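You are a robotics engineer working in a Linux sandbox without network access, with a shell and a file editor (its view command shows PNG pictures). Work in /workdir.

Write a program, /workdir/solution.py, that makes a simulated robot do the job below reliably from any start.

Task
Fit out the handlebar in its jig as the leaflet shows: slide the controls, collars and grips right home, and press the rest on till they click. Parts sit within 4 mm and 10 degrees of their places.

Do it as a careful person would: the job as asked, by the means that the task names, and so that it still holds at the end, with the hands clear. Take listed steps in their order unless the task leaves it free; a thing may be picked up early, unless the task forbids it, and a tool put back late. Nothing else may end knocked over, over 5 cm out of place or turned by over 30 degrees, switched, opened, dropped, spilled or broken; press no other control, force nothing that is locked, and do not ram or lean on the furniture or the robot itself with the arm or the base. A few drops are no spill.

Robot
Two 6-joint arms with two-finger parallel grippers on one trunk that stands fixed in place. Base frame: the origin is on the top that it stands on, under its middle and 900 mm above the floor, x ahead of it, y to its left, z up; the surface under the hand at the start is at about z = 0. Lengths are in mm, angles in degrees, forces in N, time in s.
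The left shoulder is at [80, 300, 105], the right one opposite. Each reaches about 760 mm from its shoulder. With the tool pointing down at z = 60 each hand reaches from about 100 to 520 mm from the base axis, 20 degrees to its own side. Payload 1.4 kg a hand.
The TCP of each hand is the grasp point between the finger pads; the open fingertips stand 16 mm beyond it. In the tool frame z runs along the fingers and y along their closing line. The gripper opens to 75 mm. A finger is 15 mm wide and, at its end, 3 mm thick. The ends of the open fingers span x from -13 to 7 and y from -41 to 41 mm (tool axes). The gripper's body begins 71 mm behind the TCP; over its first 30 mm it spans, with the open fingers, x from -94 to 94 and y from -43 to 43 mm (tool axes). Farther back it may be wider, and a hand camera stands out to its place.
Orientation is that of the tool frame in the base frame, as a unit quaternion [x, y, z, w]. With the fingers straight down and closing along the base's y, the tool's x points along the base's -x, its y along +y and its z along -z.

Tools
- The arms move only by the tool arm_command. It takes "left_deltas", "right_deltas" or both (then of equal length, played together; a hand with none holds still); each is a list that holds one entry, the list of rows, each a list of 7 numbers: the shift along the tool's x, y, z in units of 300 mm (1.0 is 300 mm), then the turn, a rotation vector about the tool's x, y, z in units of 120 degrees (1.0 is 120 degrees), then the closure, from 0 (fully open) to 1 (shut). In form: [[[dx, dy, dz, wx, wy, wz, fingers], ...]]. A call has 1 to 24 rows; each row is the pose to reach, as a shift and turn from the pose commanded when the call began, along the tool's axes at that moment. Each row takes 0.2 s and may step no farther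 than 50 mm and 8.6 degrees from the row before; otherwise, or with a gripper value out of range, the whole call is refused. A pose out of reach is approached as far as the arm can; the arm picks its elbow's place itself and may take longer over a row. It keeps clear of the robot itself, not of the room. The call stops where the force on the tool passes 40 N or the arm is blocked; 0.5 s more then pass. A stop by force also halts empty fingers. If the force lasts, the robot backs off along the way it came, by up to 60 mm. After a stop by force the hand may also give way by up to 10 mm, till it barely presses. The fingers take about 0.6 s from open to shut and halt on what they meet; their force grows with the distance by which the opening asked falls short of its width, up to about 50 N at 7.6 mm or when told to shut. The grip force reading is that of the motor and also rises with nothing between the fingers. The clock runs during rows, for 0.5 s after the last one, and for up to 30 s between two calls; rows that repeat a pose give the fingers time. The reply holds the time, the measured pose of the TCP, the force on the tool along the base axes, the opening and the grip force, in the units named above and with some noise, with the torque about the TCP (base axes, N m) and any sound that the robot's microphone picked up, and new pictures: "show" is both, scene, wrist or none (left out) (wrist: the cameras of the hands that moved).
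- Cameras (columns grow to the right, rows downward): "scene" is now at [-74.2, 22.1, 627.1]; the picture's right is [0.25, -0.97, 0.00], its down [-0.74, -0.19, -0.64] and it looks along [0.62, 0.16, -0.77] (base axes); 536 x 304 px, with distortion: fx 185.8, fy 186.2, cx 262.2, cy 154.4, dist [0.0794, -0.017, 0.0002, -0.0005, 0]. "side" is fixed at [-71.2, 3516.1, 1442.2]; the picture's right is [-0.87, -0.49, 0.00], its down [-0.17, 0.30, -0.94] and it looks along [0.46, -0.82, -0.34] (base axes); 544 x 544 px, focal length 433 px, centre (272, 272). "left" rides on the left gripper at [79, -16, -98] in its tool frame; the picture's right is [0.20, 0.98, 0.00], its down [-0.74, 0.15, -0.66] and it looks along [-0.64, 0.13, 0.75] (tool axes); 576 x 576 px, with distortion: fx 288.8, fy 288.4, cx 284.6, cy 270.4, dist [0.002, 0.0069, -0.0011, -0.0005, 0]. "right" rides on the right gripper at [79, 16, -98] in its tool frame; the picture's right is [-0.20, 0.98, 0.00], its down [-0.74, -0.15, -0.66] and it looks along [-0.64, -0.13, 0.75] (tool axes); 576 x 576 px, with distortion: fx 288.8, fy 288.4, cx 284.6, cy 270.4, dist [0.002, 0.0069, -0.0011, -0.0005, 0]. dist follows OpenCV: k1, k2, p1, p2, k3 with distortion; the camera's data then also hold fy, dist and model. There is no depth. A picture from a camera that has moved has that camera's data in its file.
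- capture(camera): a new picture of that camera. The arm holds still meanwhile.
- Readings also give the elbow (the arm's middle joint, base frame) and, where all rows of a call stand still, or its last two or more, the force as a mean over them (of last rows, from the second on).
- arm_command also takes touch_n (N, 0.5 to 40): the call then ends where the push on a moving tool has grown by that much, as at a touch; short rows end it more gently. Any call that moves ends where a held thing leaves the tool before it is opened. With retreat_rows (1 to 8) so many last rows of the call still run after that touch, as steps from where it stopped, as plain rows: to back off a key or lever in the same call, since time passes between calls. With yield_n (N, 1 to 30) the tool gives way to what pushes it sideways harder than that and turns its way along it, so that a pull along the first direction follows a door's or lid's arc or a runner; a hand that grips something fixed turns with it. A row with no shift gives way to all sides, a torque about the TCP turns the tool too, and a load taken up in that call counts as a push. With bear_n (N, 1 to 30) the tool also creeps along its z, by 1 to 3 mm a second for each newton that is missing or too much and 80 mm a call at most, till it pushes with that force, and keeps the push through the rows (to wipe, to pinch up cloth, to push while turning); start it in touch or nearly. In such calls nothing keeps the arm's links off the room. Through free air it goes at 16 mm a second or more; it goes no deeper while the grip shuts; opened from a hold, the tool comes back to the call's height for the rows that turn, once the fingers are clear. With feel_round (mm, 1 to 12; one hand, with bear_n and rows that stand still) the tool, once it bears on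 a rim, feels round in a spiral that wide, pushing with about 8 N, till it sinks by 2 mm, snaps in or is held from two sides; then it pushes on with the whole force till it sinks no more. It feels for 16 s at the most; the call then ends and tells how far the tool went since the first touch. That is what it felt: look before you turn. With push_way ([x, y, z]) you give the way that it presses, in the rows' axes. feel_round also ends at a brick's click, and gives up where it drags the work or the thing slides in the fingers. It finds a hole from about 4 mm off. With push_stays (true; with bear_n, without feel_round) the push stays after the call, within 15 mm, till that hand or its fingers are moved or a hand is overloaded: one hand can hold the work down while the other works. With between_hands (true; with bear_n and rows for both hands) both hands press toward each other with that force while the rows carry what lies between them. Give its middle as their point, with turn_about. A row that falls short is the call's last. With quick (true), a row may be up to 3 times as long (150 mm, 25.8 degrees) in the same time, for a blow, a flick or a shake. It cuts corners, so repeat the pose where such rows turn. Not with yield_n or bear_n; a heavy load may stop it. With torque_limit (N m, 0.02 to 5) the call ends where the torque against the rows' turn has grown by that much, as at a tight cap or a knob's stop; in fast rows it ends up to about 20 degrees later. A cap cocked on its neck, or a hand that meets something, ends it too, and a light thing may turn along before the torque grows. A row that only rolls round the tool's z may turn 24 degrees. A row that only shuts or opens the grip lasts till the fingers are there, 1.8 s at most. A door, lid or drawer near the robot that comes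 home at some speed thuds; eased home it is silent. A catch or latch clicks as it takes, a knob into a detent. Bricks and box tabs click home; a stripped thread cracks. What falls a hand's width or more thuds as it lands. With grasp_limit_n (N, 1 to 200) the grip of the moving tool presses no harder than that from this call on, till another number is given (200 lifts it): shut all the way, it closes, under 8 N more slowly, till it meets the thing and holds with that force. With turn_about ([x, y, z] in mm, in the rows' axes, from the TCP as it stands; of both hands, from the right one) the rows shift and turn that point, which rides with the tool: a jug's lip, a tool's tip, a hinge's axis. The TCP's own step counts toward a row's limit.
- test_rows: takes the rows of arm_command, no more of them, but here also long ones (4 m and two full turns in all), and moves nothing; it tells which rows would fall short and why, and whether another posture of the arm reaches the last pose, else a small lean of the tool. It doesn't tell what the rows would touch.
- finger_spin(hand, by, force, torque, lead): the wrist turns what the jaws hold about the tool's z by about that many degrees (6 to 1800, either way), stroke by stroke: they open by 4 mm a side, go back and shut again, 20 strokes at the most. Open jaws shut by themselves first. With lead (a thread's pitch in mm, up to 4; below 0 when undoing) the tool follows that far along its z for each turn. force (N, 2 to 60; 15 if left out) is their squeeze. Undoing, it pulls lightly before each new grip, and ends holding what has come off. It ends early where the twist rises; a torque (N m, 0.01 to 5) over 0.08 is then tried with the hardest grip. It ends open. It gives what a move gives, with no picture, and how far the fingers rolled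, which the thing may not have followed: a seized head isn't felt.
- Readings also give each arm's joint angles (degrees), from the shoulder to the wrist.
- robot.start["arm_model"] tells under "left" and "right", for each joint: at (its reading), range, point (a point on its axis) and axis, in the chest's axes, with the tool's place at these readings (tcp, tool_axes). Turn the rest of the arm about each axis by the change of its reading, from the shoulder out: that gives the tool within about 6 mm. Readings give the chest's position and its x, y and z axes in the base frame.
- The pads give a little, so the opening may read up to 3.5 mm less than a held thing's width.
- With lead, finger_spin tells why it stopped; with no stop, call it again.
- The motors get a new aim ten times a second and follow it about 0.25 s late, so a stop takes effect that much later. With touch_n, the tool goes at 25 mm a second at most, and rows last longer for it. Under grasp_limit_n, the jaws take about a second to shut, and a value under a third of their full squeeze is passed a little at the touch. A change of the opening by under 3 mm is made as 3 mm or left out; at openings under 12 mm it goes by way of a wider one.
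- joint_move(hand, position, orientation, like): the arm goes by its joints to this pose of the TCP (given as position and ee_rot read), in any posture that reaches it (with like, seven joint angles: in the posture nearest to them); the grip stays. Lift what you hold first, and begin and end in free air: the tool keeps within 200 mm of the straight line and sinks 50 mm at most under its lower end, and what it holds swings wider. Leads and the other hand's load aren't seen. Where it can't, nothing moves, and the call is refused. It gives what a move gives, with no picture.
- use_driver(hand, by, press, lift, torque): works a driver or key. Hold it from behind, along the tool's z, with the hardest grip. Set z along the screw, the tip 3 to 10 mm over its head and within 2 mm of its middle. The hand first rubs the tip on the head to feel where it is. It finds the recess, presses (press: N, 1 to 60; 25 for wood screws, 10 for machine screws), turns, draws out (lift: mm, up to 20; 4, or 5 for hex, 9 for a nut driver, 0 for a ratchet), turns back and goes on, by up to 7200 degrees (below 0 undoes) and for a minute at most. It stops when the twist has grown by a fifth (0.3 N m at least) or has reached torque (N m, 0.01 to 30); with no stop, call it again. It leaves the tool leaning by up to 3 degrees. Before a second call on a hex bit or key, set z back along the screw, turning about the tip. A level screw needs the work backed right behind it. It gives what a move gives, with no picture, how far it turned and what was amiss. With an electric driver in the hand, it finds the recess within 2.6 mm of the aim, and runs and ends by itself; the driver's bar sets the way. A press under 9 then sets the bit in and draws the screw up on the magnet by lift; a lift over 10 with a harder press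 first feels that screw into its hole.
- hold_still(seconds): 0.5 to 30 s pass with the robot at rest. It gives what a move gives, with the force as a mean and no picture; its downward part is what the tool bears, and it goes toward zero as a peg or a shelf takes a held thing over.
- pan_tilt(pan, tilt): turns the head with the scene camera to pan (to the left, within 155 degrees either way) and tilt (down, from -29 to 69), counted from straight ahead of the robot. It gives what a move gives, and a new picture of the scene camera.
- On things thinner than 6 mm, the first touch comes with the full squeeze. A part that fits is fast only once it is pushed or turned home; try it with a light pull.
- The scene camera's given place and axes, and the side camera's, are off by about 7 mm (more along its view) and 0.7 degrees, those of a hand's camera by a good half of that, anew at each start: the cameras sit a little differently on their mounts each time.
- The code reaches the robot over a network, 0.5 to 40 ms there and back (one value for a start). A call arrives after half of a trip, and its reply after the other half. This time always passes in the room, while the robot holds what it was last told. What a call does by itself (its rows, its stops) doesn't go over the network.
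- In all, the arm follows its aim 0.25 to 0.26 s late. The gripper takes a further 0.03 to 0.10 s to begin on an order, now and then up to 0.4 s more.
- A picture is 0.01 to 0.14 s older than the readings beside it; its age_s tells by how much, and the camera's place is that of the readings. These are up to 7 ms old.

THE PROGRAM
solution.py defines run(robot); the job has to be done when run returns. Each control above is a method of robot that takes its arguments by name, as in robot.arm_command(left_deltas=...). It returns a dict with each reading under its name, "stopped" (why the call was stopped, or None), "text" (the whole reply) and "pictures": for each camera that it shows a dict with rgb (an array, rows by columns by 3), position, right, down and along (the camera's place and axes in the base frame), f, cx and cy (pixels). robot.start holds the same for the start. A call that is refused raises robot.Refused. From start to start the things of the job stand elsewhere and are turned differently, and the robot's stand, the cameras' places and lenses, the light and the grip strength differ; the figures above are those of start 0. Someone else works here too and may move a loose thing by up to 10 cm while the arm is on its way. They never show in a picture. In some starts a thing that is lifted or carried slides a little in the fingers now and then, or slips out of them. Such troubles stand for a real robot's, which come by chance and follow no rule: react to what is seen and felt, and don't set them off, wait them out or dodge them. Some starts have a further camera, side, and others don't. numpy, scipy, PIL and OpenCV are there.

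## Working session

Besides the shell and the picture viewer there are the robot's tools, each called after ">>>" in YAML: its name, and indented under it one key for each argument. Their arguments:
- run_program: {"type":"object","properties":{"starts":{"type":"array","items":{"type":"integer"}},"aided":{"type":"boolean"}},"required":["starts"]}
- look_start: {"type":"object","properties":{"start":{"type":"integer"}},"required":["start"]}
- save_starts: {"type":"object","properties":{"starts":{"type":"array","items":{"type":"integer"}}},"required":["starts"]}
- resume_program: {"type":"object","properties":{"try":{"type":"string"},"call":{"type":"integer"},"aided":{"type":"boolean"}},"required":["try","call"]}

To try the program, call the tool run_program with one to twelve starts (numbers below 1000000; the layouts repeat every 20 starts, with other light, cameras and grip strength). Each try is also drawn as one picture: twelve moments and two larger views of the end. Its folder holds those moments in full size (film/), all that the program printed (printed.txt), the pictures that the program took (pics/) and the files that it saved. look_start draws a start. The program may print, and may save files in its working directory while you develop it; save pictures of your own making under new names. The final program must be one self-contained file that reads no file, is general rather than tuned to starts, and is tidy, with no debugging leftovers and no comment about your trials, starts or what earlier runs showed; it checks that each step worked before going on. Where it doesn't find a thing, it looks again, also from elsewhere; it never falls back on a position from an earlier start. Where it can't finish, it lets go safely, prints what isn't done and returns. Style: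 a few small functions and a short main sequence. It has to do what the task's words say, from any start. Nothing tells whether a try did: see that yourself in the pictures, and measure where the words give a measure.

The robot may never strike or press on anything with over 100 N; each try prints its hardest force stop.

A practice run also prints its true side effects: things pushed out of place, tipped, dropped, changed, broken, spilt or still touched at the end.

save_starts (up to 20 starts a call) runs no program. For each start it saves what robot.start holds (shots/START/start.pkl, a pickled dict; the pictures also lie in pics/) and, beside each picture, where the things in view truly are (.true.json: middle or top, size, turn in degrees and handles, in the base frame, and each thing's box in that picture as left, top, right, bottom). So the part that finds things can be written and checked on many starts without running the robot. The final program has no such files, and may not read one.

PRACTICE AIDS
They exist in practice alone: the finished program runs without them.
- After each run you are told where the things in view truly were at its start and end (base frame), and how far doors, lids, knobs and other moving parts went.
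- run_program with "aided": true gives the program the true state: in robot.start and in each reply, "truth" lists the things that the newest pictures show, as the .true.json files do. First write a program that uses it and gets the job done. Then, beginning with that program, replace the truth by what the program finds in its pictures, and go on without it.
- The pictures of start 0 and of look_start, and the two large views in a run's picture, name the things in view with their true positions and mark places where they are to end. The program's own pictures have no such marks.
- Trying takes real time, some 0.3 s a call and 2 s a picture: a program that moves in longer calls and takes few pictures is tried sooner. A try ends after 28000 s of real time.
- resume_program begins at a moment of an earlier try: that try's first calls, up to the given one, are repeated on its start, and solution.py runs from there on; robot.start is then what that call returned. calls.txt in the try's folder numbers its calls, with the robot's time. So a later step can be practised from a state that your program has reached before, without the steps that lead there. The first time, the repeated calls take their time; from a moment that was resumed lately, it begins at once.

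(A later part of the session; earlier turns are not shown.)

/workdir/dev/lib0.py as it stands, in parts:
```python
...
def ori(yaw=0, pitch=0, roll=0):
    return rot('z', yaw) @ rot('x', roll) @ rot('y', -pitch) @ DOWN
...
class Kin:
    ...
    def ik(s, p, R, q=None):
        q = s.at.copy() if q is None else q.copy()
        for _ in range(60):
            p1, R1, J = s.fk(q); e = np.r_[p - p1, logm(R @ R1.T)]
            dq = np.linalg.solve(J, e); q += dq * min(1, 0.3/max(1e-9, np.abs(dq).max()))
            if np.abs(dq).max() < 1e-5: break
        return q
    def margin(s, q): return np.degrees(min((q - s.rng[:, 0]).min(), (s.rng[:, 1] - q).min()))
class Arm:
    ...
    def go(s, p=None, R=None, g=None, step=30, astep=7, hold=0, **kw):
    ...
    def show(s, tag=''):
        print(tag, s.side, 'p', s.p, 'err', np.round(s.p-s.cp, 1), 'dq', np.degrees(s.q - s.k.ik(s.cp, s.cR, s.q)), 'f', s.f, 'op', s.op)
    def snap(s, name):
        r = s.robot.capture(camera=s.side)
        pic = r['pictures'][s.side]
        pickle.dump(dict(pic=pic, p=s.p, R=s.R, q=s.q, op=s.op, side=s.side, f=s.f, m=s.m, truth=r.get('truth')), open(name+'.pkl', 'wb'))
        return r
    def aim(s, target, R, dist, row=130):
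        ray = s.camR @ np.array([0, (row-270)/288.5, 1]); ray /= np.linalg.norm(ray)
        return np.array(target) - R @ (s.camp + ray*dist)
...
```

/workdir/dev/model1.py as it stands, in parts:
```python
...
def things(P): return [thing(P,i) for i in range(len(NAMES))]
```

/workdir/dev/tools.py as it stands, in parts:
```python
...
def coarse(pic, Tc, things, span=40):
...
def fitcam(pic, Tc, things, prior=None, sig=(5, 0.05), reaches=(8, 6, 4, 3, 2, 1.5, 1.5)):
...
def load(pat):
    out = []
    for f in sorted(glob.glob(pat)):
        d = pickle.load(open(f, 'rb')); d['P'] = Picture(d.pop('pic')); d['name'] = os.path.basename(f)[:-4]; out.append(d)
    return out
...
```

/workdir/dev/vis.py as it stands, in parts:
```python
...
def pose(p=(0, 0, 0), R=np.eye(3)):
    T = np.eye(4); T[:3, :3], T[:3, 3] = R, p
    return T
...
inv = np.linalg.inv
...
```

>>> run_program:
  starts: [0,3]

```text
start 0: the program ran to its end; ended at 145 s after 172 calls; force stops 0; side effects: none; picture: runs/005_start0/film.png
truly, at the start (base frame, mm): brass bell middle [374.0, 212.0, 42.0], turned -90.0 degrees; hand brake lever middle [309.0, 340.0, 33.0], turned -90.0 degrees; light switch middle [381.0, 102.0, 35.0], turned -90.0 degrees; thumb throttle middle [310.0, -200.0, 33.0], turned -90.0 degrees; grip collar middle [240.0, 308.0, 28.0], turned 162.0 degrees; ribbed grip middle [382.0, 358.0, 28.0], turned 180.0 degrees; grip collar middle [240.0, -204.0, 28.0], turned -5.0 degrees; ribbed grip middle [382.0, -254.0, 28.0], turned -180.0 degrees; bar end cap middle [240.0, 356.0, 28.0], turned 174.0 degrees; bar end cap middle [240.0, -252.0, 28.0], turned 174.0 degrees; speed display middle [378.0, 158.0, 19.0], turned -90.0 degrees;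 display cover middle [308.0, -276.0, 21.0], turned -90.0 degrees; power key middle [360.0, -174.0, 20.0], turned -90.0 degrees; front lamp middle [379.0, 267.0, 32.0], turned -90.0 degrees; turn signal middle [336.0, -142.0, 24.0], turned -90.0 degrees; turn signal middle [388.0, -142.0, 24.0], turned -90.0 degrees
truly, at the end (base frame, mm): brass bell middle [374.0, 212.0, 42.0], turned -90.0 degrees; hand brake lever middle [309.0, 339.0, 34.0], turned -89.0 degrees; light switch middle [381.0, 102.0, 35.0], turned -90.0 degrees; thumb throttle middle [310.0, -200.0, 33.0], turned -90.0 degrees; grip collar middle [240.0, 308.0, 28.0], turned 168.0 degrees; ribbed grip middle [382.0, 358.0, 28.0], turned 180.0 degrees; grip collar middle [240.0, -204.0, 28.0], turned -6.0 degrees; ribbed grip middle [382.0, -254.0, 28.0], turned -180.0 degrees; bar end cap middle [240.0, 356.0, 28.0], turned 174.0 degrees; bar end cap middle [240.0, -252.0, 28.0], turned 174.0 degrees; speed display middle [378.0, 158.0, 19.0], turned -90.0 degrees; display cover middle [308.0, -276.0, 21.0], turned -90.0 degrees; power key middle [360.0, -174.0, 20.0], turned -90.0 degrees; front lamp middle [378.0, 267.0, 32.0], turned -90.0 degrees; turn signal middle [336.0, -142.0, 24.0], turned -90.0 degrees; turn signal middle [388.0, -142.0, 24.0], turned -90.0 degrees
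STOP stopped in row 9 (left hand): the force on the tool changed by as much as was asked; the commanded pose now lies on the row's line, as far along as the tool got
STOP stopped in row 10 (right hand): the force on the tool changed by as much as was asked; the commanded pose now lies on the row's line, as far along as the tool got

start 3: the program ran to its end; ended at 149 s after 172 calls; force stops 0; side effects: none; picture: runs/005_start3/film.png
truly, at the start (base frame, mm): brass bell middle [374.0, 212.0, 42.0], turned -90.0 degrees; hand brake lever middle [309.0, 340.0, 33.0], turned -90.0 degrees; light switch middle [381.0, 102.0, 35.0], turned -90.0 degrees; thumb throttle middle [310.0, -200.0, 33.0], turned -90.0 degrees; grip collar middle [240.0, 308.0, 28.0], turned 162.0 degrees; ribbed grip middle [382.0, 358.0, 28.0], turned 180.0 degrees; ribbed grip middle [382.0, -254.0, 28.0], turned -180.0 degrees; bar end cap middle [240.0, 356.0, 28.0], turned 174.0 degrees; speed display middle [378.0, 158.0, 19.0], turned -90.0 degrees; display cover middle [308.0, -276.0, 21.0], turned -90.0 degrees; power key middle [360.0, -174.0, 20.0], turned -90.0 degrees; front lamp middle [379.0, 267.0, 32.0], turned -90.0 degrees; turn signal middle [336.0, -142.0, 24.0], turned -90.0 degrees; turn signal middle [388.0, -142.0, 24.0], turned -90.0 degrees; crimp press sliding table middle [540.0, -360.0, 38.0], slid to 120.0 (shut 0.0, open 120.0); wheel hub middle [320.0, -470.0, 19.0], turned 0.0 degrees
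truly, at the end (base frame, mm): brass bell middle [374.0, 212.0, 42.0], turned -90.0 degrees; hand brake lever middle [309.0, 339.0, 34.0], turned -89.0 degrees; light switch middle [381.0, 102.0, 35.0], turned -90.0 degrees; thumb throttle middle [310.0, -200.0, 33.0], turned -90.0 degrees; ribbed grip middle [382.0, 358.0, 28.0], turned 180.0 degrees; grip collar middle [240.0, -204.0, 28.0], turned -6.0 degrees; ribbed grip middle [382.0, -254.0, 28.0], turned -180.0 degrees; bar end cap middle [240.0, -252.0, 28.0], turned 174.0 degrees; speed display middle [378.0, 158.0, 19.0], turned -90.0 degrees; display cover middle [308.0, -276.0, 21.0], turned -90.0 degrees; power key middle [360.0, -174.0, 20.0], turned -90.0 degrees; front lamp middle [378.0, 267.0, 32.0], turned -90.0 degrees; turn signal middle [336.0, -142.0, 24.0], turned -90.0 degrees; turn signal middle [388.0, -142.0, 24.0], turned -90.0 degrees; wheel hub bearing middle [320.0, -470.0, 41.0], slid to 0.0 (shut 0.0, open 7.0); wheel hub middle [320.0, -470.0, 19.0], turned 0.0 degrees
truly, parts that move: crimp press sliding table slides from 0 (shut) to 120 (open) mm: 120 at the start, 120 to 120 on the way, 120 at the end; programmer speed limit dial turns from 0 (shut) to 120 (open) degrees: 0 at the start, 0 to 0 on the way, 0 at the end; crimp press ram slides from 0 (shut) to 36 (open) mm: -0 at the start, -0 to -0 on the way, -0 at the end; service bench left top drawer slides from 0 (shut) to 368 (open) mm: 0 at the start, 0 to 0 on the way, 0 at the end; wheel hub bearing slides from 0 (shut) to 7 (open) mm: 0 at the start, 0 to 0 on the way, 0 at the end
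STOP stopped in row 8 (left hand): the force on the tool changed by as much as was asked; the commanded pose now lies on the row's line, as far along as the tool got
STOP stopped in row 11 (right hand): the force on the tool changed by as much as was asked; the commanded pose now lies on the row's line, as far along as the tool got
```

```bash
cd /workdir; ls runs; grep -v -E "^(right|left|chest|head|time)" runs/*start0/log.txt runs/*start3/log.txt -h
```

```text
002_start1
003_start0
004_start0
005_start0
005_start3
stopped in row 9 (left hand): the force on the tool changed by as much as was asked; the commanded pose now lies on the row's line, as far along as the tool got
0 [232.6 428.8  29.4] [-0.6 -1.4  0.5] [ 0.01  0.    0.09  0.02  0.05 -0.04] [ 0.14 -0.03  0.29  0.29 -0.17  0.08] None
0 [232.6 428.8  29.5] [-0.3 -0.4  0.4] [ 0.01  0.    0.09  0.02  0.05 -0.04] [ 0.01 -0.12  0.    0.05 -0.07  0.04] None
3 [232.7 429.3  29.2] [ 0.6 -0.7  2. ] [-0.09 -0.28 -0.37  0.66  0.05 -0.14] [ 0.2  -0.36 -0.4   0.08 -0.12  0.03] None
6 [232.8 429.2  29.1] [ 0.3 -0.6  3.8] [-0.09 -0.57 -0.83  1.31  0.05 -0.14] [ 0.11 -0.7  -0.69  0.18 -0.03  0.06] None
9 [233.1 428.7  28.9] [0.1 0.  6.7] [ 0.11 -0.87 -1.28  2.06  0.05 -0.04] [-0.04 -1.29 -1.32  0.24  0.13  0.05] None
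12 [232.7 429.1  28.7] [ 2.  -0.1 10.9] [ 0.01 -1.18 -1.62  2.71  0.05 -0.14] [ 0.26 -2.18 -2.63  0.06  0.01  0.03] None
15 [232.6 429.3  28.5] [ 1.3 -1.1 14.2] [-0.09 -1.51 -2.05  3.46  0.05 -0.14] [ 0.31 -2.71 -2.87  0.47  0.    0.1 ] None
9 [232.8 428.9  28.7] [ 2.1 -0.7 11. ] [ 0.01 -0.87 -1.18  2.06  0.05 -0.14] [ 0.4  -2.2  -2.6   0.09 -0.03  0.02] None
3 [232.9 428.7  29.1] [ 0.7 -0.4  6.2] [ 0.11 -0.28 -0.37  0.56  0.05 -0.04] [ 0.16 -1.23 -1.34  0.13  0.02  0.02] None
-3 [232.2 428.4  29.7] [0.1 0.5 0.2] [ 0.11  0.18  0.55 -0.62  0.05 -0.04] [-0.1  -0.09 -0.18 -0.1   0.04  0.01] None
-10 [227.4 425.7  31.7] [ 0.  -1.7 -1.6] [ 0.01  0.78  1.37 -0.64  0.05 -0.04] [ 0.28  0.34  0.57  0.12 -0.33  0.07] None
-30 [227.8 425.7  52.1] [ 0.1  0.  -1.4] [ 0.11  0.52  1.47 -0.58  0.05 -0.04] [ 0.    0.26  0.26 -0.07 -0.1   0.01] None
stopped in row 10 (right hand): the force on the tool changed by as much as was asked; the commanded pose now lies on the row's line, as far along as the tool got
0 [ 230.  -346.9   16.2] [-1.5  0.  -0.4] [ 0.02  0.04 -0.09  0.1   0.04 -0.13] [-0.06  0.13  0.53  0.28  0.04 -0.01] None
0 [ 230.1 -346.9   16.2] [-1.1  0.4  0.2] [ 0.02  0.04 -0.09  0.1   0.04 -0.13] [ 0.01  0.03  0.32  0.24 -0.04  0.03] None
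3 [ 230.1 -347.2   16.2] [-1.3  0.2  2.5] [ 0.02 -0.3  -0.55  0.9   0.04 -0.13] [-0.04 -0.3  -0.03  0.39  0.03  0.02] None
6 [ 230.4 -347.3   16.4] [-1.8  0.3  5. ] [-0.08 -0.56 -1.    1.71  0.04 -0.13] [-0.05 -0.64 -0.29  0.64  0.03  0.04] None
9 [ 230.4 -347.4   16.3] [-1.4  1.2  9. ] [-0.08 -0.92 -1.45  2.52  0.04 -0.13] [ 0.08 -1.2  -1.01  0.85 -0.09  0.12] None
12 [ 230.4 -347.6   16.2] [ 0.   0.6 12.6] [-0.18 -1.3  -1.89  3.33  0.04 -0.13] [ 0.04 -1.92 -2.22  0.62  0.01  0.09] None
15 [ 230.4 -347.6   16.2] [-1.2  1.6 16.8] [-0.18 -1.69 -2.32  4.15  0.04 -0.13] [ 0.16 -2.5  -2.54  1.09 -0.11  0.14] None
9 [ 230.4 -347.6   16.2] [-1.4  1.3 11.9] [-0.18 -0.92 -1.45  2.52  0.04 -0.13] [ 0.11 -1.75 -1.63  0.88 -0.05  0.1 ] None
3 [ 230.4 -347.3   16.3] [-0.7  0.9  5.7] [-0.08 -0.2  -0.55  0.9   0.04 -0.13] [ 0.12 -0.86 -0.78  0.42 -0.11  0.04] None
-3 [ 230.1 -347.1   16.5] [ 0.5  0.5 -0.7] [ 0.02  0.37  0.37 -0.6   0.04 -0.13] [ 0.06  0.   -0.08 -0.19 -0.18  0.07] None
-10 [ 226.  -346.    19.8] [ 0.4 -0.1 -2.1] [ 0.02  1.1   0.88 -0.64  0.04 -0.13] [-0.03  0.28  0.23 -0.2  -0.05  0.02] None
-30 [ 227.9 -346.4   39.9] [-0.5 -0.2 -1.5] [ 0.02  0.87  0.95 -0.87  0.04 -0.13] [-0.06  0.21  0.38 -0.01 -0.01 -0.01] None
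stopped in row 8 (left hand): the force on the tool changed by as much as was asked; the commanded pose now lies on the row's line, as far along as the tool got
0 [232.6 427.2  29.2] [-0.2 -0.6  1.1] [-0.   -0.05  0.05 -0.07  0.05 -0.03] [ 0.08 -0.17 -0.05  0.16  0.    0.03] None
0 [232.6 427.2  29.2] [ 0.7 -0.5  1.1] [-0.   -0.05  0.05 -0.07  0.05 -0.03] [ 0.22 -0.25 -0.34 -0.05 -0.13 -0.02] None
3 [232.6 427.5  29.1] [1.  0.6 2.7] [-0.   -0.34 -0.41  0.68  0.05 -0.03] [ 0.04 -0.54 -0.86 -0.11  0.04 -0.04] None
6 [232.9 427.2  28.9] [0.6 0.1 4.6] [ 0.1  -0.63 -0.77  1.33  0.05 -0.03] [ 0.08 -0.85 -1.01  0.12  0.05 -0.02] None
9 [232.7 427.5  28.7] [ 1.3 -0.7  7.1] [-0.   -0.93 -1.22  1.98  0.05 -0.03] [ 0.29 -1.33 -1.54  0.18 -0.07  0.04] None
12 [233.  427.1  28.5] [ 1.2  0.7 10.1] [ 0.1  -1.25 -1.66  2.73  0.05 -0.03] [ 0.02 -1.95 -2.34  0.14  0.17 -0.01] None
15 [232.8 427.5  28.3] [ 1.8  0.6 13.4] [-0.   -1.57 -2.09  3.48  0.05 -0.03] [ 0.12 -2.62 -3.13  0.15  0.18 -0.01] None
9 [232.8 427.5  28.6] [ 1.1 -0.8 10.9] [-0.   -0.93 -1.22  1.98  0.05 -0.03] [ 0.27 -2.13 -2.29  0.29  0.01  0.05] None
3 [232.7 427.5  28.9] [ 0.3 -0.2  4.8] [-0.   -0.34 -0.31  0.58  0.05 -0.03] [ 0.09 -0.96 -1.01  0.12  0.07 -0.01] None
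-3 [232.5 426.7  29.3] [ 0.2 -0.4  0. ] [ 0.1   0.12  0.51 -0.61  0.05  0.07] [ 0.11 -0.03 -0.02 -0.02 -0.06 -0.  ] None
-10 [229.7 425.1  31.9] [-0.4 -0.6 -1.6] [ 0.1   0.72  1.23 -1.03  0.05  0.07] [ 0.06  0.29  0.47  0.03 -0.11  0.01] None
-30 [230.4 425.4  51.8] [ 0.   0.2 -1.8] [ 0.1   0.67  1.22 -1.07  0.05  0.07] [-0.04  0.28  0.27 -0.15 -0.03 -0.  ] None
stopped in row 11 (right hand): the force on the tool changed by as much as was asked; the commanded pose now lies on the row's line, as far along as the tool got
0 [ 231.  -347.8   16.1] [1.  1.4 1. ] [-0.11  0.02 -0.07  0.01  0.02 -0.12] [ 0.3  -0.22 -0.42 -0.12 -0.25  0.05] None
0 [ 231.  -347.8   16.1] [1.7 1.8 2.9] [-0.11  0.02 -0.07  0.01  0.02 -0.12] [ 0.4  -0.55 -0.96 -0.16 -0.36  0.07] None
3 [ 231.2 -348.    15.9] [1.3 1.4 3.3] [-0.11 -0.32 -0.52  0.71  0.02 -0.12] [ 0.31 -0.58 -0.92 -0.07 -0.26  0.05] None
6 [ 231.4 -348.    15.6] [1.2 1.3 5.1] [-0.11 -0.68 -0.87  1.42  0.02 -0.12] [ 0.3  -0.88 -1.24  0.01 -0.2   0.04] None
9 [ 231.5 -348.2   15.6] [1.9 0.8 9.7] [-0.21 -1.04 -1.32  2.23  0.02 -0.12] [ 0.24 -1.65 -2.34  0.04 -0.13  0.03] None
12 [ 231.5 -348.2   15.4] [ 2.   1.3 12.3] [-0.21 -1.32 -1.65  2.94  0.02 -0.12] [ 0.34 -2.04 -2.79  0.17 -0.21  0.04] None
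15 [ 231.5 -348.3   15.1] [ 2.   2.2 15.7] [-0.21 -1.71 -2.08  3.66  0.02 -0.12] [ 0.52 -2.61 -3.39  0.32 -0.33  0.06] None
9 [ 231.5 -348.2   15.5] [ 1.5  1.4 11.5] [-0.21 -1.04 -1.32  2.13  0.02 -0.12] [ 0.33 -2.01 -2.61  0.12 -0.19  0.05] None
3 [ 231.4 -348.1   16. ] [1.  1.4 5.7] [-0.11 -0.32 -0.42  0.71  0.02 -0.12] [ 0.3  -1.04 -1.36  0.   -0.23  0.05] None
-3 [ 230.8 -347.7   16.2] [-0.4 -0.6 -0.7] [-0.01  0.26  0.4  -0.58  0.02 -0.12] [-0.11  0.09  0.18 -0.01  0.1  -0.04] None
-10 [ 225.9 -346.3   18.4] [ 0.2  0.7 -2.1] [-0.01  0.79  1.4  -1.02  0.02 -0.02] [ 0.12  0.32  0.37 -0.11 -0.2   0.04] None
-30 [ 228.  -346.6   39.2] [-0.3  0.7 -1.8] [-0.01  0.56  1.26 -1.06  0.02 -0.02] [ 0.12  0.28  0.47  0.   -0.15  0.01] None
```

```bash
cd /workdir/dev; ls -ld --time-style=full-iso ../runs/005*/film.png ../runs/005*/log.txt ../runs/005*/gl0.pkl | cut -c30-; cat > t8.py <<'E'
from tools import *; import model1, lib0
P,_=pickle.load(open('ba3.pkl','rb')); th=model1.things(P)
for run,s0 in [('005_start0',0),('005_start3',3)]:
  st=pickle.load(open(f'../shots/{s0}/start.pkl','rb'))
  for side in ['left','right']:
    V=load(f'../runs/{run}/s{side[0]}*.pkl'); log=pickle.load(open(f'../runs/{run}/log_{side}.pkl','rb')); log.append(log[-1]); k=lib0.Kin(st,side)
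    E=np.eye(4); out=[]
    for i,v in enumerate(V):
        p=v['P']; p.mask=np.zeros((576,576),bool); p.mask[200:]=1
        T,_=coarse(p,p.T@E,th,40 if i==0 else 14); T,q,n,H=fitcam(p,T,th,p.T@E,(20,0.1),(8,6,4,3,2,2,1.5,1.5,1.5)); E=inv(p.T)@T
        if i==0: M=inv(pose(v['p'],v['R']))@p.T; E0=T@inv(p.T)
        Tr=p.T@inv(M); qr=k.ik(Tr[:3,3],Tr[:3,:3],v['q']); Tt=T@inv(M); qt=k.ik(Tt[:3,3],Tt[:3,:3],v['q'])
        out.append(np.r_[q,np.degrees(log[i]['qc']-qr),np.degrees(qr-qt)])
    out=np.array(out); out[:,7:]-=out[[10,20],7:].mean(0); print(run,side)
    np.set_printoptions(precision=1,formatter={'float':lambda x:f'{x:5.2f}'})
    print(out if (s0,side)==(0,'left') else out[[0,9,10,19,20,21,22,23,24]])
E
python3 t8.py; P=../runs/005_start0; python3 - <<'E'
import pickle,cv2,numpy as np
ims=[pickle.load(open(f'/workdir/runs/005_start0/g{n}.pkl','rb'))['pic']['rgb'][170:480,:,::-1] for n in ['l0','l2','l5','r0','r3','r5']]
ims=[cv2.resize((255*(i/255.)**0.6).astype(np.uint8),None,fx=1.4,fy=1.4,interpolation=cv2.INTER_CUBIC) for i in ims]
cv2.imwrite('/workdir/dev/o.png',np.hstack([np.vstack(ims[:3]),np.vstack(ims[3:])]))
E
```

```text
411 1970-01-01 00:00:00.000000000 +0000 ../runs/005_start0/film.png
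365 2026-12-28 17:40:32.572591876 +0000 ../runs/005_start0/gl0.pkl
211 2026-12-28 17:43:20.353167885 +0000 ../runs/005_start0/log.txt
540 1970-01-01 00:00:00.000000000 +0000 ../runs/005_start3/film.png
365 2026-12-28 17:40:33.267473703 +0000 ../runs/005_start3/gl0.pkl
083 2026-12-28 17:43:27.333933455 +0000 ../runs/005_start3/log.txt
005_start0 left
[[ 0.70  0.68 -1.27  0.57 -0.88  1.41  1.69 -0.31 -1.37  1.44 -1.29 -0.26  0.01]
 [ 0.83  0.33 -0.87  0.11 -0.05  0.34  0.04  0.04 -0.16  0.06 -0.04  0.03 -0.07]
 [ 0.82  0.15 -0.40 -0.42  0.54 -0.24 -0.81 -0.13 -0.18  0.09 -0.04 -0.08 -0.17]
 [ 0.83 -0.05 -0.01 -0.88  0.93 -0.61 -0.74 -0.29 -0.11  0.04  0.05 -0.27 -0.56]
 [ 0.82 -0.34  0.49 -1.27  0.80 -0.60 -0.75 -0.32 -0.16  0.10  0.07 -0.33 -0.31]
 [ 0.83 -0.45  0.56 -0.48  0.53 -0.66 -0.90 -0.27  0.01 -0.03  0.06 -0.24 -0.37]
 [ 0.84 -0.47  0.95 -1.03  0.94 -0.78 -1.11 -0.17  0.01  0.07  0.01 -0.16 -0.18]
 [ 0.84 -0.33  0.91 -1.16  0.71 -0.51 -0.97 -0.29  0.04  0.06  0.09 -0.28 -0.32]
 [ 0.82 -0.25  1.24 -1.46  0.86 -0.53 -0.72 -0.18  0.02  0.03  0.05 -0.19 -0.20]
 [ 0.82 -0.57  1.09 -1.22  0.80 -0.94 -1.15 -0.08 -0.02  0.10  0.03 -0.15 -0.11]
 [ 0.83 -0.35  0.68 -0.96  0.67 -0.71 -0.76 -0.08  0.23 -0.08  0.10 -0.19 -0.22]
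 [ 0.84 -0.02  0.27 -0.49 -0.15  0.04  0.44 -0.02 -0.14  0.18 -0.12 -0.06  0.14]
 [ 0.84  0.17 -0.16  0.03 -0.73  0.67  1.26  0.13 -0.16  0.18 -0.14  0.01  0.26]
 [ 0.83  0.36 -0.55  0.46 -0.89  0.62  1.00  0.27 -0.19  0.21 -0.29  0.30  0.48]
 [ 0.81  0.64 -1.01  0.97 -1.04  0.85  1.03  0.27 -0.14  0.15 -0.26  0.20  0.47]
 [ 0.82  0.43 -1.40  1.11 -0.96  0.72  1.16  0.30 -0.19  0.15 -0.15  0.21  0.24]
 [ 0.82  0.56 -1.22  0.67 -0.79  0.86  1.13  0.18 -0.28  0.15 -0.21  0.14  0.20]
 [ 0.82  0.67 -1.39  0.88 -0.78  0.96  1.14  0.10 -0.33  0.19 -0.19  0.15  0.24]
 [ 0.85  0.50 -1.20  0.73 -0.82  0.97  1.02  0.23 -0.28  0.15 -0.16  0.20  0.28]
 [ 0.82  0.44 -1.15  0.67 -0.86  0.94  0.87  0.11 -0.29  0.13 -0.13  0.14  0.21]
 [ 0.83  0.50 -1.41  0.95 -0.93  0.98  0.86  0.08 -0.23  0.08 -0.10  0.19  0.22]
 [ 0.81 -0.41  1.08 -1.28  1.28 -1.10 -1.71 -0.44  0.40 -0.45  0.48 -0.67 -1.18]
 [ 0.83  0.44 -1.37  0.73 -1.09  1.46  1.83  0.11 -0.53  0.35 -0.53  0.42  0.75]
 [ 0.83 -0.48  1.13 -1.55  1.35 -1.19 -1.70 -0.15  0.10  0.07  0.30 -0.47 -0.73]
 [ 0.83 -0.30  1.02 -1.31  0.95 -0.72 -0.83 -0.08 -0.06  0.14 -0.09 -0.07  0.01]]
005_start0 right
[[ 0.70  0.25 -0.75  0.21 -1.09  1.11  1.66  0.58  0.27 -0.38  0.26  0.62  1.01]
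 [ 0.78 -0.37  1.32 -1.18  0.92 -1.04 -0.98 -0.22  0.57 -0.64  0.51 -0.18 -0.27]
 [ 0.78 -0.50  1.74 -1.63  1.17 -1.24 -1.06 -0.16  0.38 -0.51  0.44 -0.12 -0.31]
 [ 0.80  0.13 -1.40 -0.07 -0.55  0.68  1.03  0.12 -0.28  0.46 -0.31  0.05  0.14]
 [ 0.79  0.37 -1.69  0.36 -0.88  0.85  0.91  0.16 -0.38  0.51 -0.44  0.12  0.31]
 [ 0.79 -0.15  1.27 -1.05  1.29 -1.55 -1.71 -0.32  0.33 -0.96  0.83 -0.47 -1.02]
 [ 0.79  0.38 -1.39 -0.02 -0.70  1.19  1.11  0.06 -0.48  0.76 -0.64  0.23  0.42]
 [ 0.77 -0.40  1.66 -1.67  1.40 -1.30 -1.05 -0.12  0.41 -0.51  0.51 -0.34 -0.40]
 [ 0.79 -0.28  1.58 -1.52  1.34 -0.89 -0.70 -0.15  0.33 -0.39  0.34 -0.13 -0.15]]
005_start3 left
[[ 0.69  0.44 -1.37  1.02 -1.33  1.42  1.67 -0.40 -1.04  1.19 -0.89 -0.32 -0.48]
 [ 0.79 -0.39  0.70 -0.92  0.72 -0.97 -0.70 -0.20  0.22 -0.11  0.03 -0.14 -0.12]
 [ 0.80 -0.19  1.08 -1.39  1.06 -0.80 -0.53 -0.17  0.21 -0.10  0.02 -0.13 -0.10]
 [ 0.79  0.46 -1.45  1.17 -1.32  0.95  0.97  0.15 -0.12  0.02 -0.04  0.15  0.12]
 [ 0.79  0.53 -1.59  1.23 -1.41  1.16  1.15  0.17 -0.21  0.10 -0.02  0.13  0.10]
 [ 0.78 -0.28  0.97 -1.27  1.16 -1.10 -1.05 -0.20  0.18 -0.03  0.11 -0.27 -0.31]
 [ 0.78  0.33 -1.01  0.60 -1.35  1.36  1.61  0.10 -0.24  0.05 -0.07  0.19  0.20]
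 [ 0.77 -0.28  1.13 -1.42  1.10 -1.02 -0.88 -0.21  0.16 -0.12  0.17 -0.21 -0.21]
 [ 0.77 -0.18  1.00 -1.18  0.87 -0.58 -0.23 -0.17  0.21 -0.10  0.02 -0.13 -0.06]]
005_start3 right
[[ 0.83  0.44 -1.55  0.31 -1.13  1.12  1.35  0.30  0.43 -0.90  0.46  0.22  0.35]
 [ 0.85 -0.48  1.16 -0.87  0.80 -0.88 -0.77 -0.27 -0.15  0.44 -0.26 -0.20 -0.19]
 [ 0.85 -0.46  1.59 -1.35  0.95 -0.96 -0.83 -0.30 -0.23  0.67 -0.39 -0.23 -0.25]
 [ 0.83  0.56 -2.13  1.16 -1.44  0.91  0.98  0.23  0.32 -0.80  0.43  0.16  0.22]
 [ 0.85  0.54 -1.81  1.05 -1.20  0.75  0.86  0.30  0.23 -0.67  0.39  0.23  0.25]
 [ 0.83 -0.28  1.78 -1.32  1.47 -1.06 -1.21 -0.19  0.14 -0.03  0.10 -0.21 -0.34]
 [ 0.83  0.37 -1.98  0.89 -1.37  0.97  0.94  0.24  0.24 -0.67  0.38  0.22  0.29]
 [ 0.84 -0.17  0.92 -0.20  0.51 -0.79 -0.80 -0.23  0.05  0.05 -0.04 -0.21 -0.18]
 [ 0.83 -0.15  0.90 -0.22  0.53 -0.68 -0.51 -0.21 -0.09  0.31 -0.18 -0.17 -0.14]]
```

View /workdir/dev/o.png

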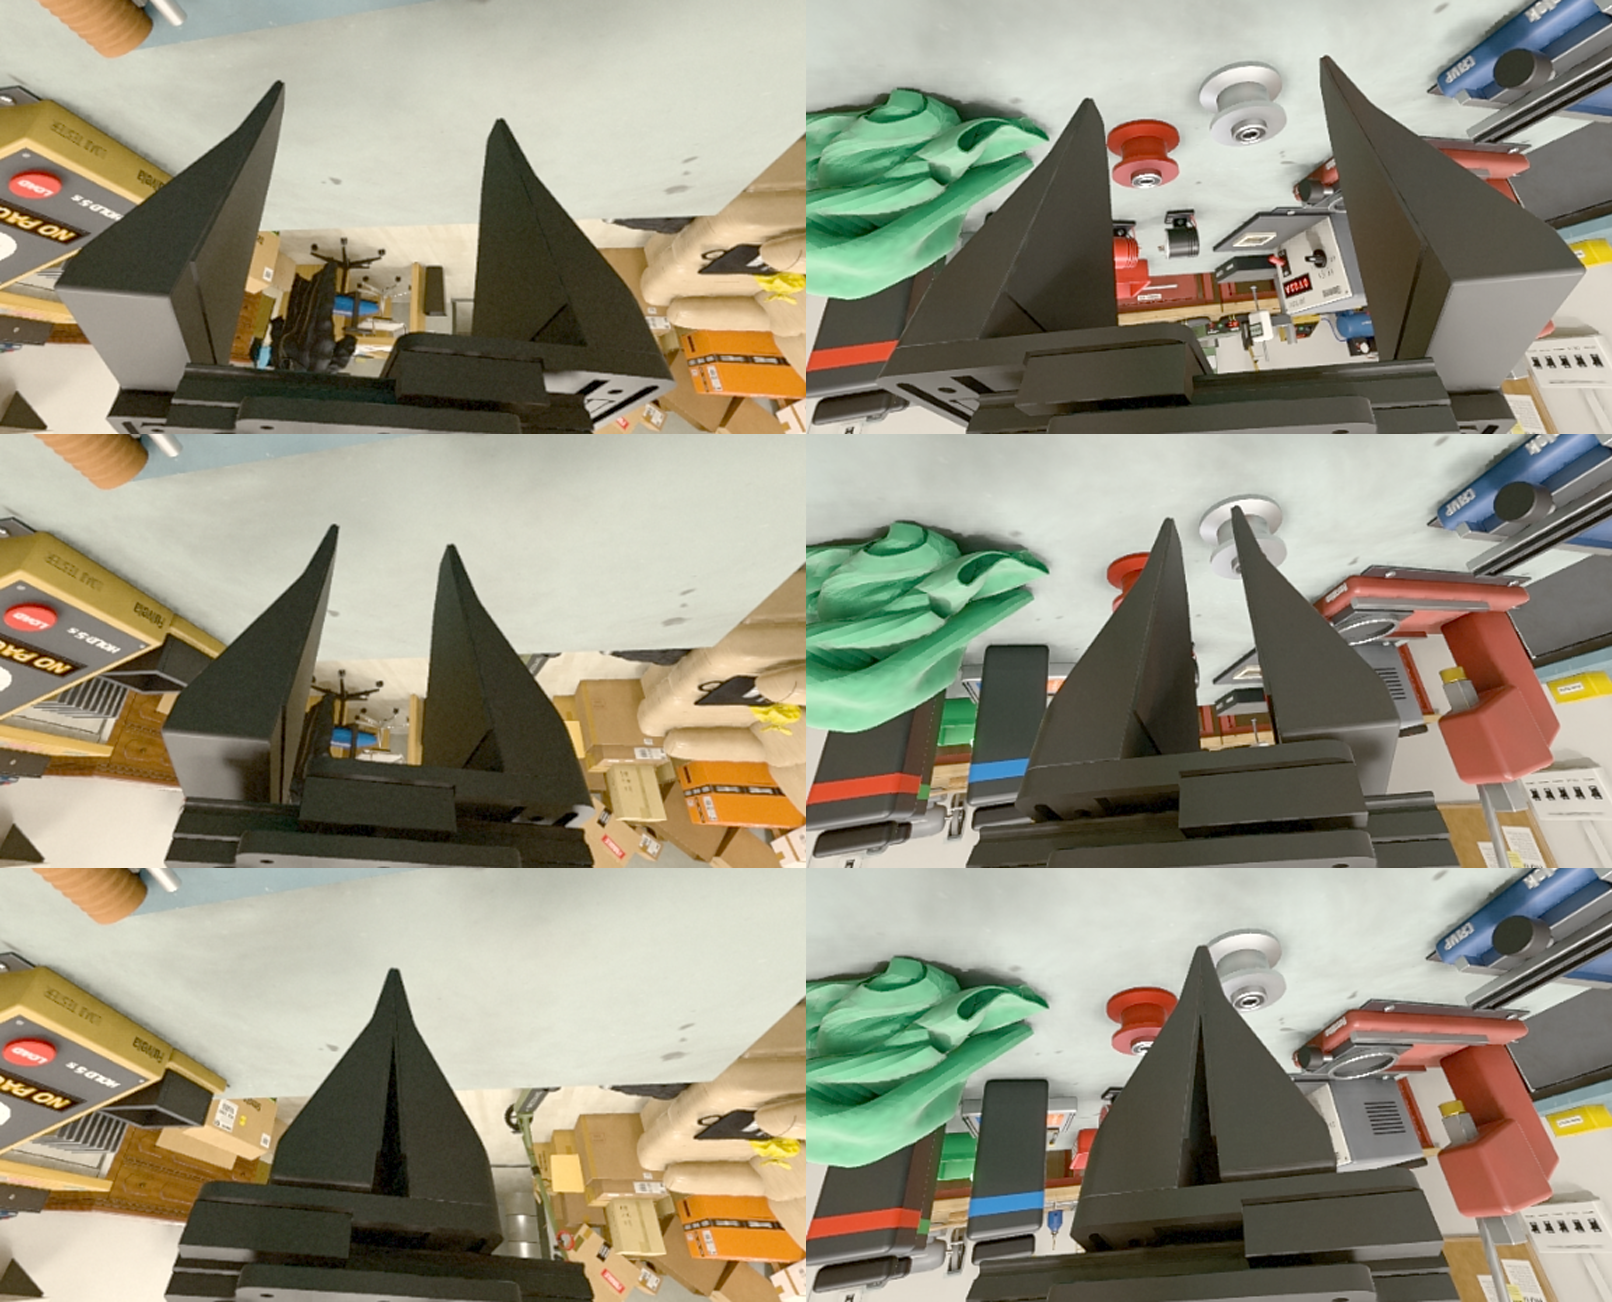

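```bash
cd /workdir
cat > dev/ex4.py <<'E'
def run(robot):
    L, R = Arm(robot, 'left'), Arm(robot, 'right')
    L.go([280, 200, 175], ori(-10, 15)); L.go([270, 110, 175], ori(0, 15)); L.show()
    R.go([330, -220, 170], ori(20, 25))
    i = 0
    for g in (0, 0.6):
        L.go(g=g, hold=3)
        for yaw, pitch, dist, t in [(90, 60, 240, [280, 70, 220]), (90, 70, 200, [280, 70, 190]), (60, 60, 230, [280, 80, 220])]:
            Rr = ori(yaw, pitch); p = R.aim(t, Rr, dist); print(p, R.k.margin(R.k.ik(p, Rr)))
            R.go(p, Rr, hold=3); R.snap(f'o{i}'); r = L.snap(f'p{i}'); i += 1
    R.go([250, -150, 220], ori(60, 60))
    L.go([270, 110, 175], ori(-70, 15))
    for yaw, pitch, dist, t in [(100, 70, 250, [270, 80, 220]), (60, 70, 250, [270, 80, 220])]:
        Rr = ori(yaw, pitch); p = R.aim(t, Rr, dist); print(p, R.k.margin(R.k.ik(p, Rr)))
        R.go(p, Rr, hold=3); R.snap(f'o{i}'); r = L.snap(f'p{i}'); i += 1
E
cat dev/lib0.py dev/ex4.py > solution.py
```

```text
(no output)
```

>>> run_program:
  starts: [0]

```text
start 0: the program ran to its end; ended at 30 s after 31 calls; force stops 0; side effects: none; picture: runs/006_start0/film.png
truly, at the start (base frame, mm): brass bell middle [374.0, 212.0, 42.0], turned -90.0 degrees; hand brake lever middle [309.0, 340.0, 33.0], turned -90.0 degrees; light switch middle [381.0, 102.0, 35.0], turned -90.0 degrees; thumb throttle middle [310.0, -200.0, 33.0], turned -90.0 degrees; grip collar middle [240.0, 308.0, 28.0], turned 162.0 degrees; ribbed grip middle [382.0, 358.0, 28.0], turned 180.0 degrees; grip collar middle [240.0, -204.0, 28.0], turned -5.0 degrees; ribbed grip middle [382.0, -254.0, 28.0], turned -180.0 degrees; bar end cap middle [240.0, 356.0, 28.0], turned 174.0 degrees;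 bar end cap middle [240.0, -252.0, 28.0], turned 174.0 degrees; speed display middle [378.0, 158.0, 19.0], turned -90.0 degrees; display cover middle [308.0, -276.0, 21.0], turned -90.0 degrees; power key middle [360.0, -174.0, 20.0], turned -90.0 degrees; front lamp middle [379.0, 267.0, 32.0], turned -90.0 degrees; turn signal middle [336.0, -142.0, 24.0], turned -90.0 degrees; turn signal middle [388.0, -142.0, 24.0], turned -90.0 degrees
truly, at the end (base frame, mm): brass bell middle [374.0, 212.0, 42.0], turned -90.0 degrees; hand brake lever middle [309.0, 340.0, 33.0], turned -90.0 degrees; light switch middle [381.0, 102.0, 35.0], turned -90.0 degrees; thumb throttle middle [310.0, -200.0, 33.0], turned -90.0 degrees; grip collar middle [240.0, 308.0, 28.0], turned 162.0 degrees; ribbed grip middle [382.0, 358.0, 28.0], turned 180.0 degrees; grip collar middle [240.0, -204.0, 28.0], turned -5.0 degrees; ribbed grip middle [382.0, -254.0, 28.0], turned -180.0 degrees; bar end cap middle [240.0, 356.0, 28.0], turned 174.0 degrees; bar end cap middle [240.0, -252.0, 28.0], turned 174.0 degrees; speed display middle [378.0, 158.0, 19.0], turned -90.0 degrees; display cover middle [308.0, -276.0, 21.0], turned -90.0 degrees; power key middle [360.0, -174.0, 20.0], turned -90.0 degrees; front lamp middle [379.0, 267.0, 32.0], turned -90.0 degrees; turn signal middle [336.0, -142.0, 24.0], turned -90.0 degrees; turn signal middle [388.0, -142.0, 24.0], turned -90.0 degrees
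 left p [268.6 107.7 172.3] err [-1.4 -2.3 -2.7] dq [ 0.11 -0.43  1.05 -1.2  -1.11 -1.8 ] f [-1.7  1.5 -2.4] op 75.1
[283.34 -37.75 300.69] 28.6380519358643
[285.45 -10.34 247.22] 36.26625166186141
[234.29  -6.9  298.09] 47.18683334329769
[283.34 -37.75 300.69] 28.6380519358643
[285.45 -10.34 247.22] 36.26625166186141
[234.29  -6.9  298.09] 47.18683334329769
[295.35 -47.61 281.63] 21.98981785272585
[207.4  -34.05 281.63] 50.25594354636304
```

```bash
cd /workdir; python3 - <<'E'
import pickle,cv2,numpy as np
ims=[pickle.load(open(f'/workdir/runs/006_start0/o{n}.pkl','rb'))['pic']['rgb'][0:360,:,::-1][::-1,::-1] for n in [0,1,2,4,6,7]]
ims=[cv2.resize((255*(i/255.)**0.6).astype(np.uint8),None,fx=1.4,fy=1.4,interpolation=cv2.INTER_CUBIC) for i in ims]
cv2.imwrite('/workdir/dev/o.png',np.hstack([np.vstack(ims[:3]),np.vstack(ims[3:])]))
E
```

```text
(no output)
```

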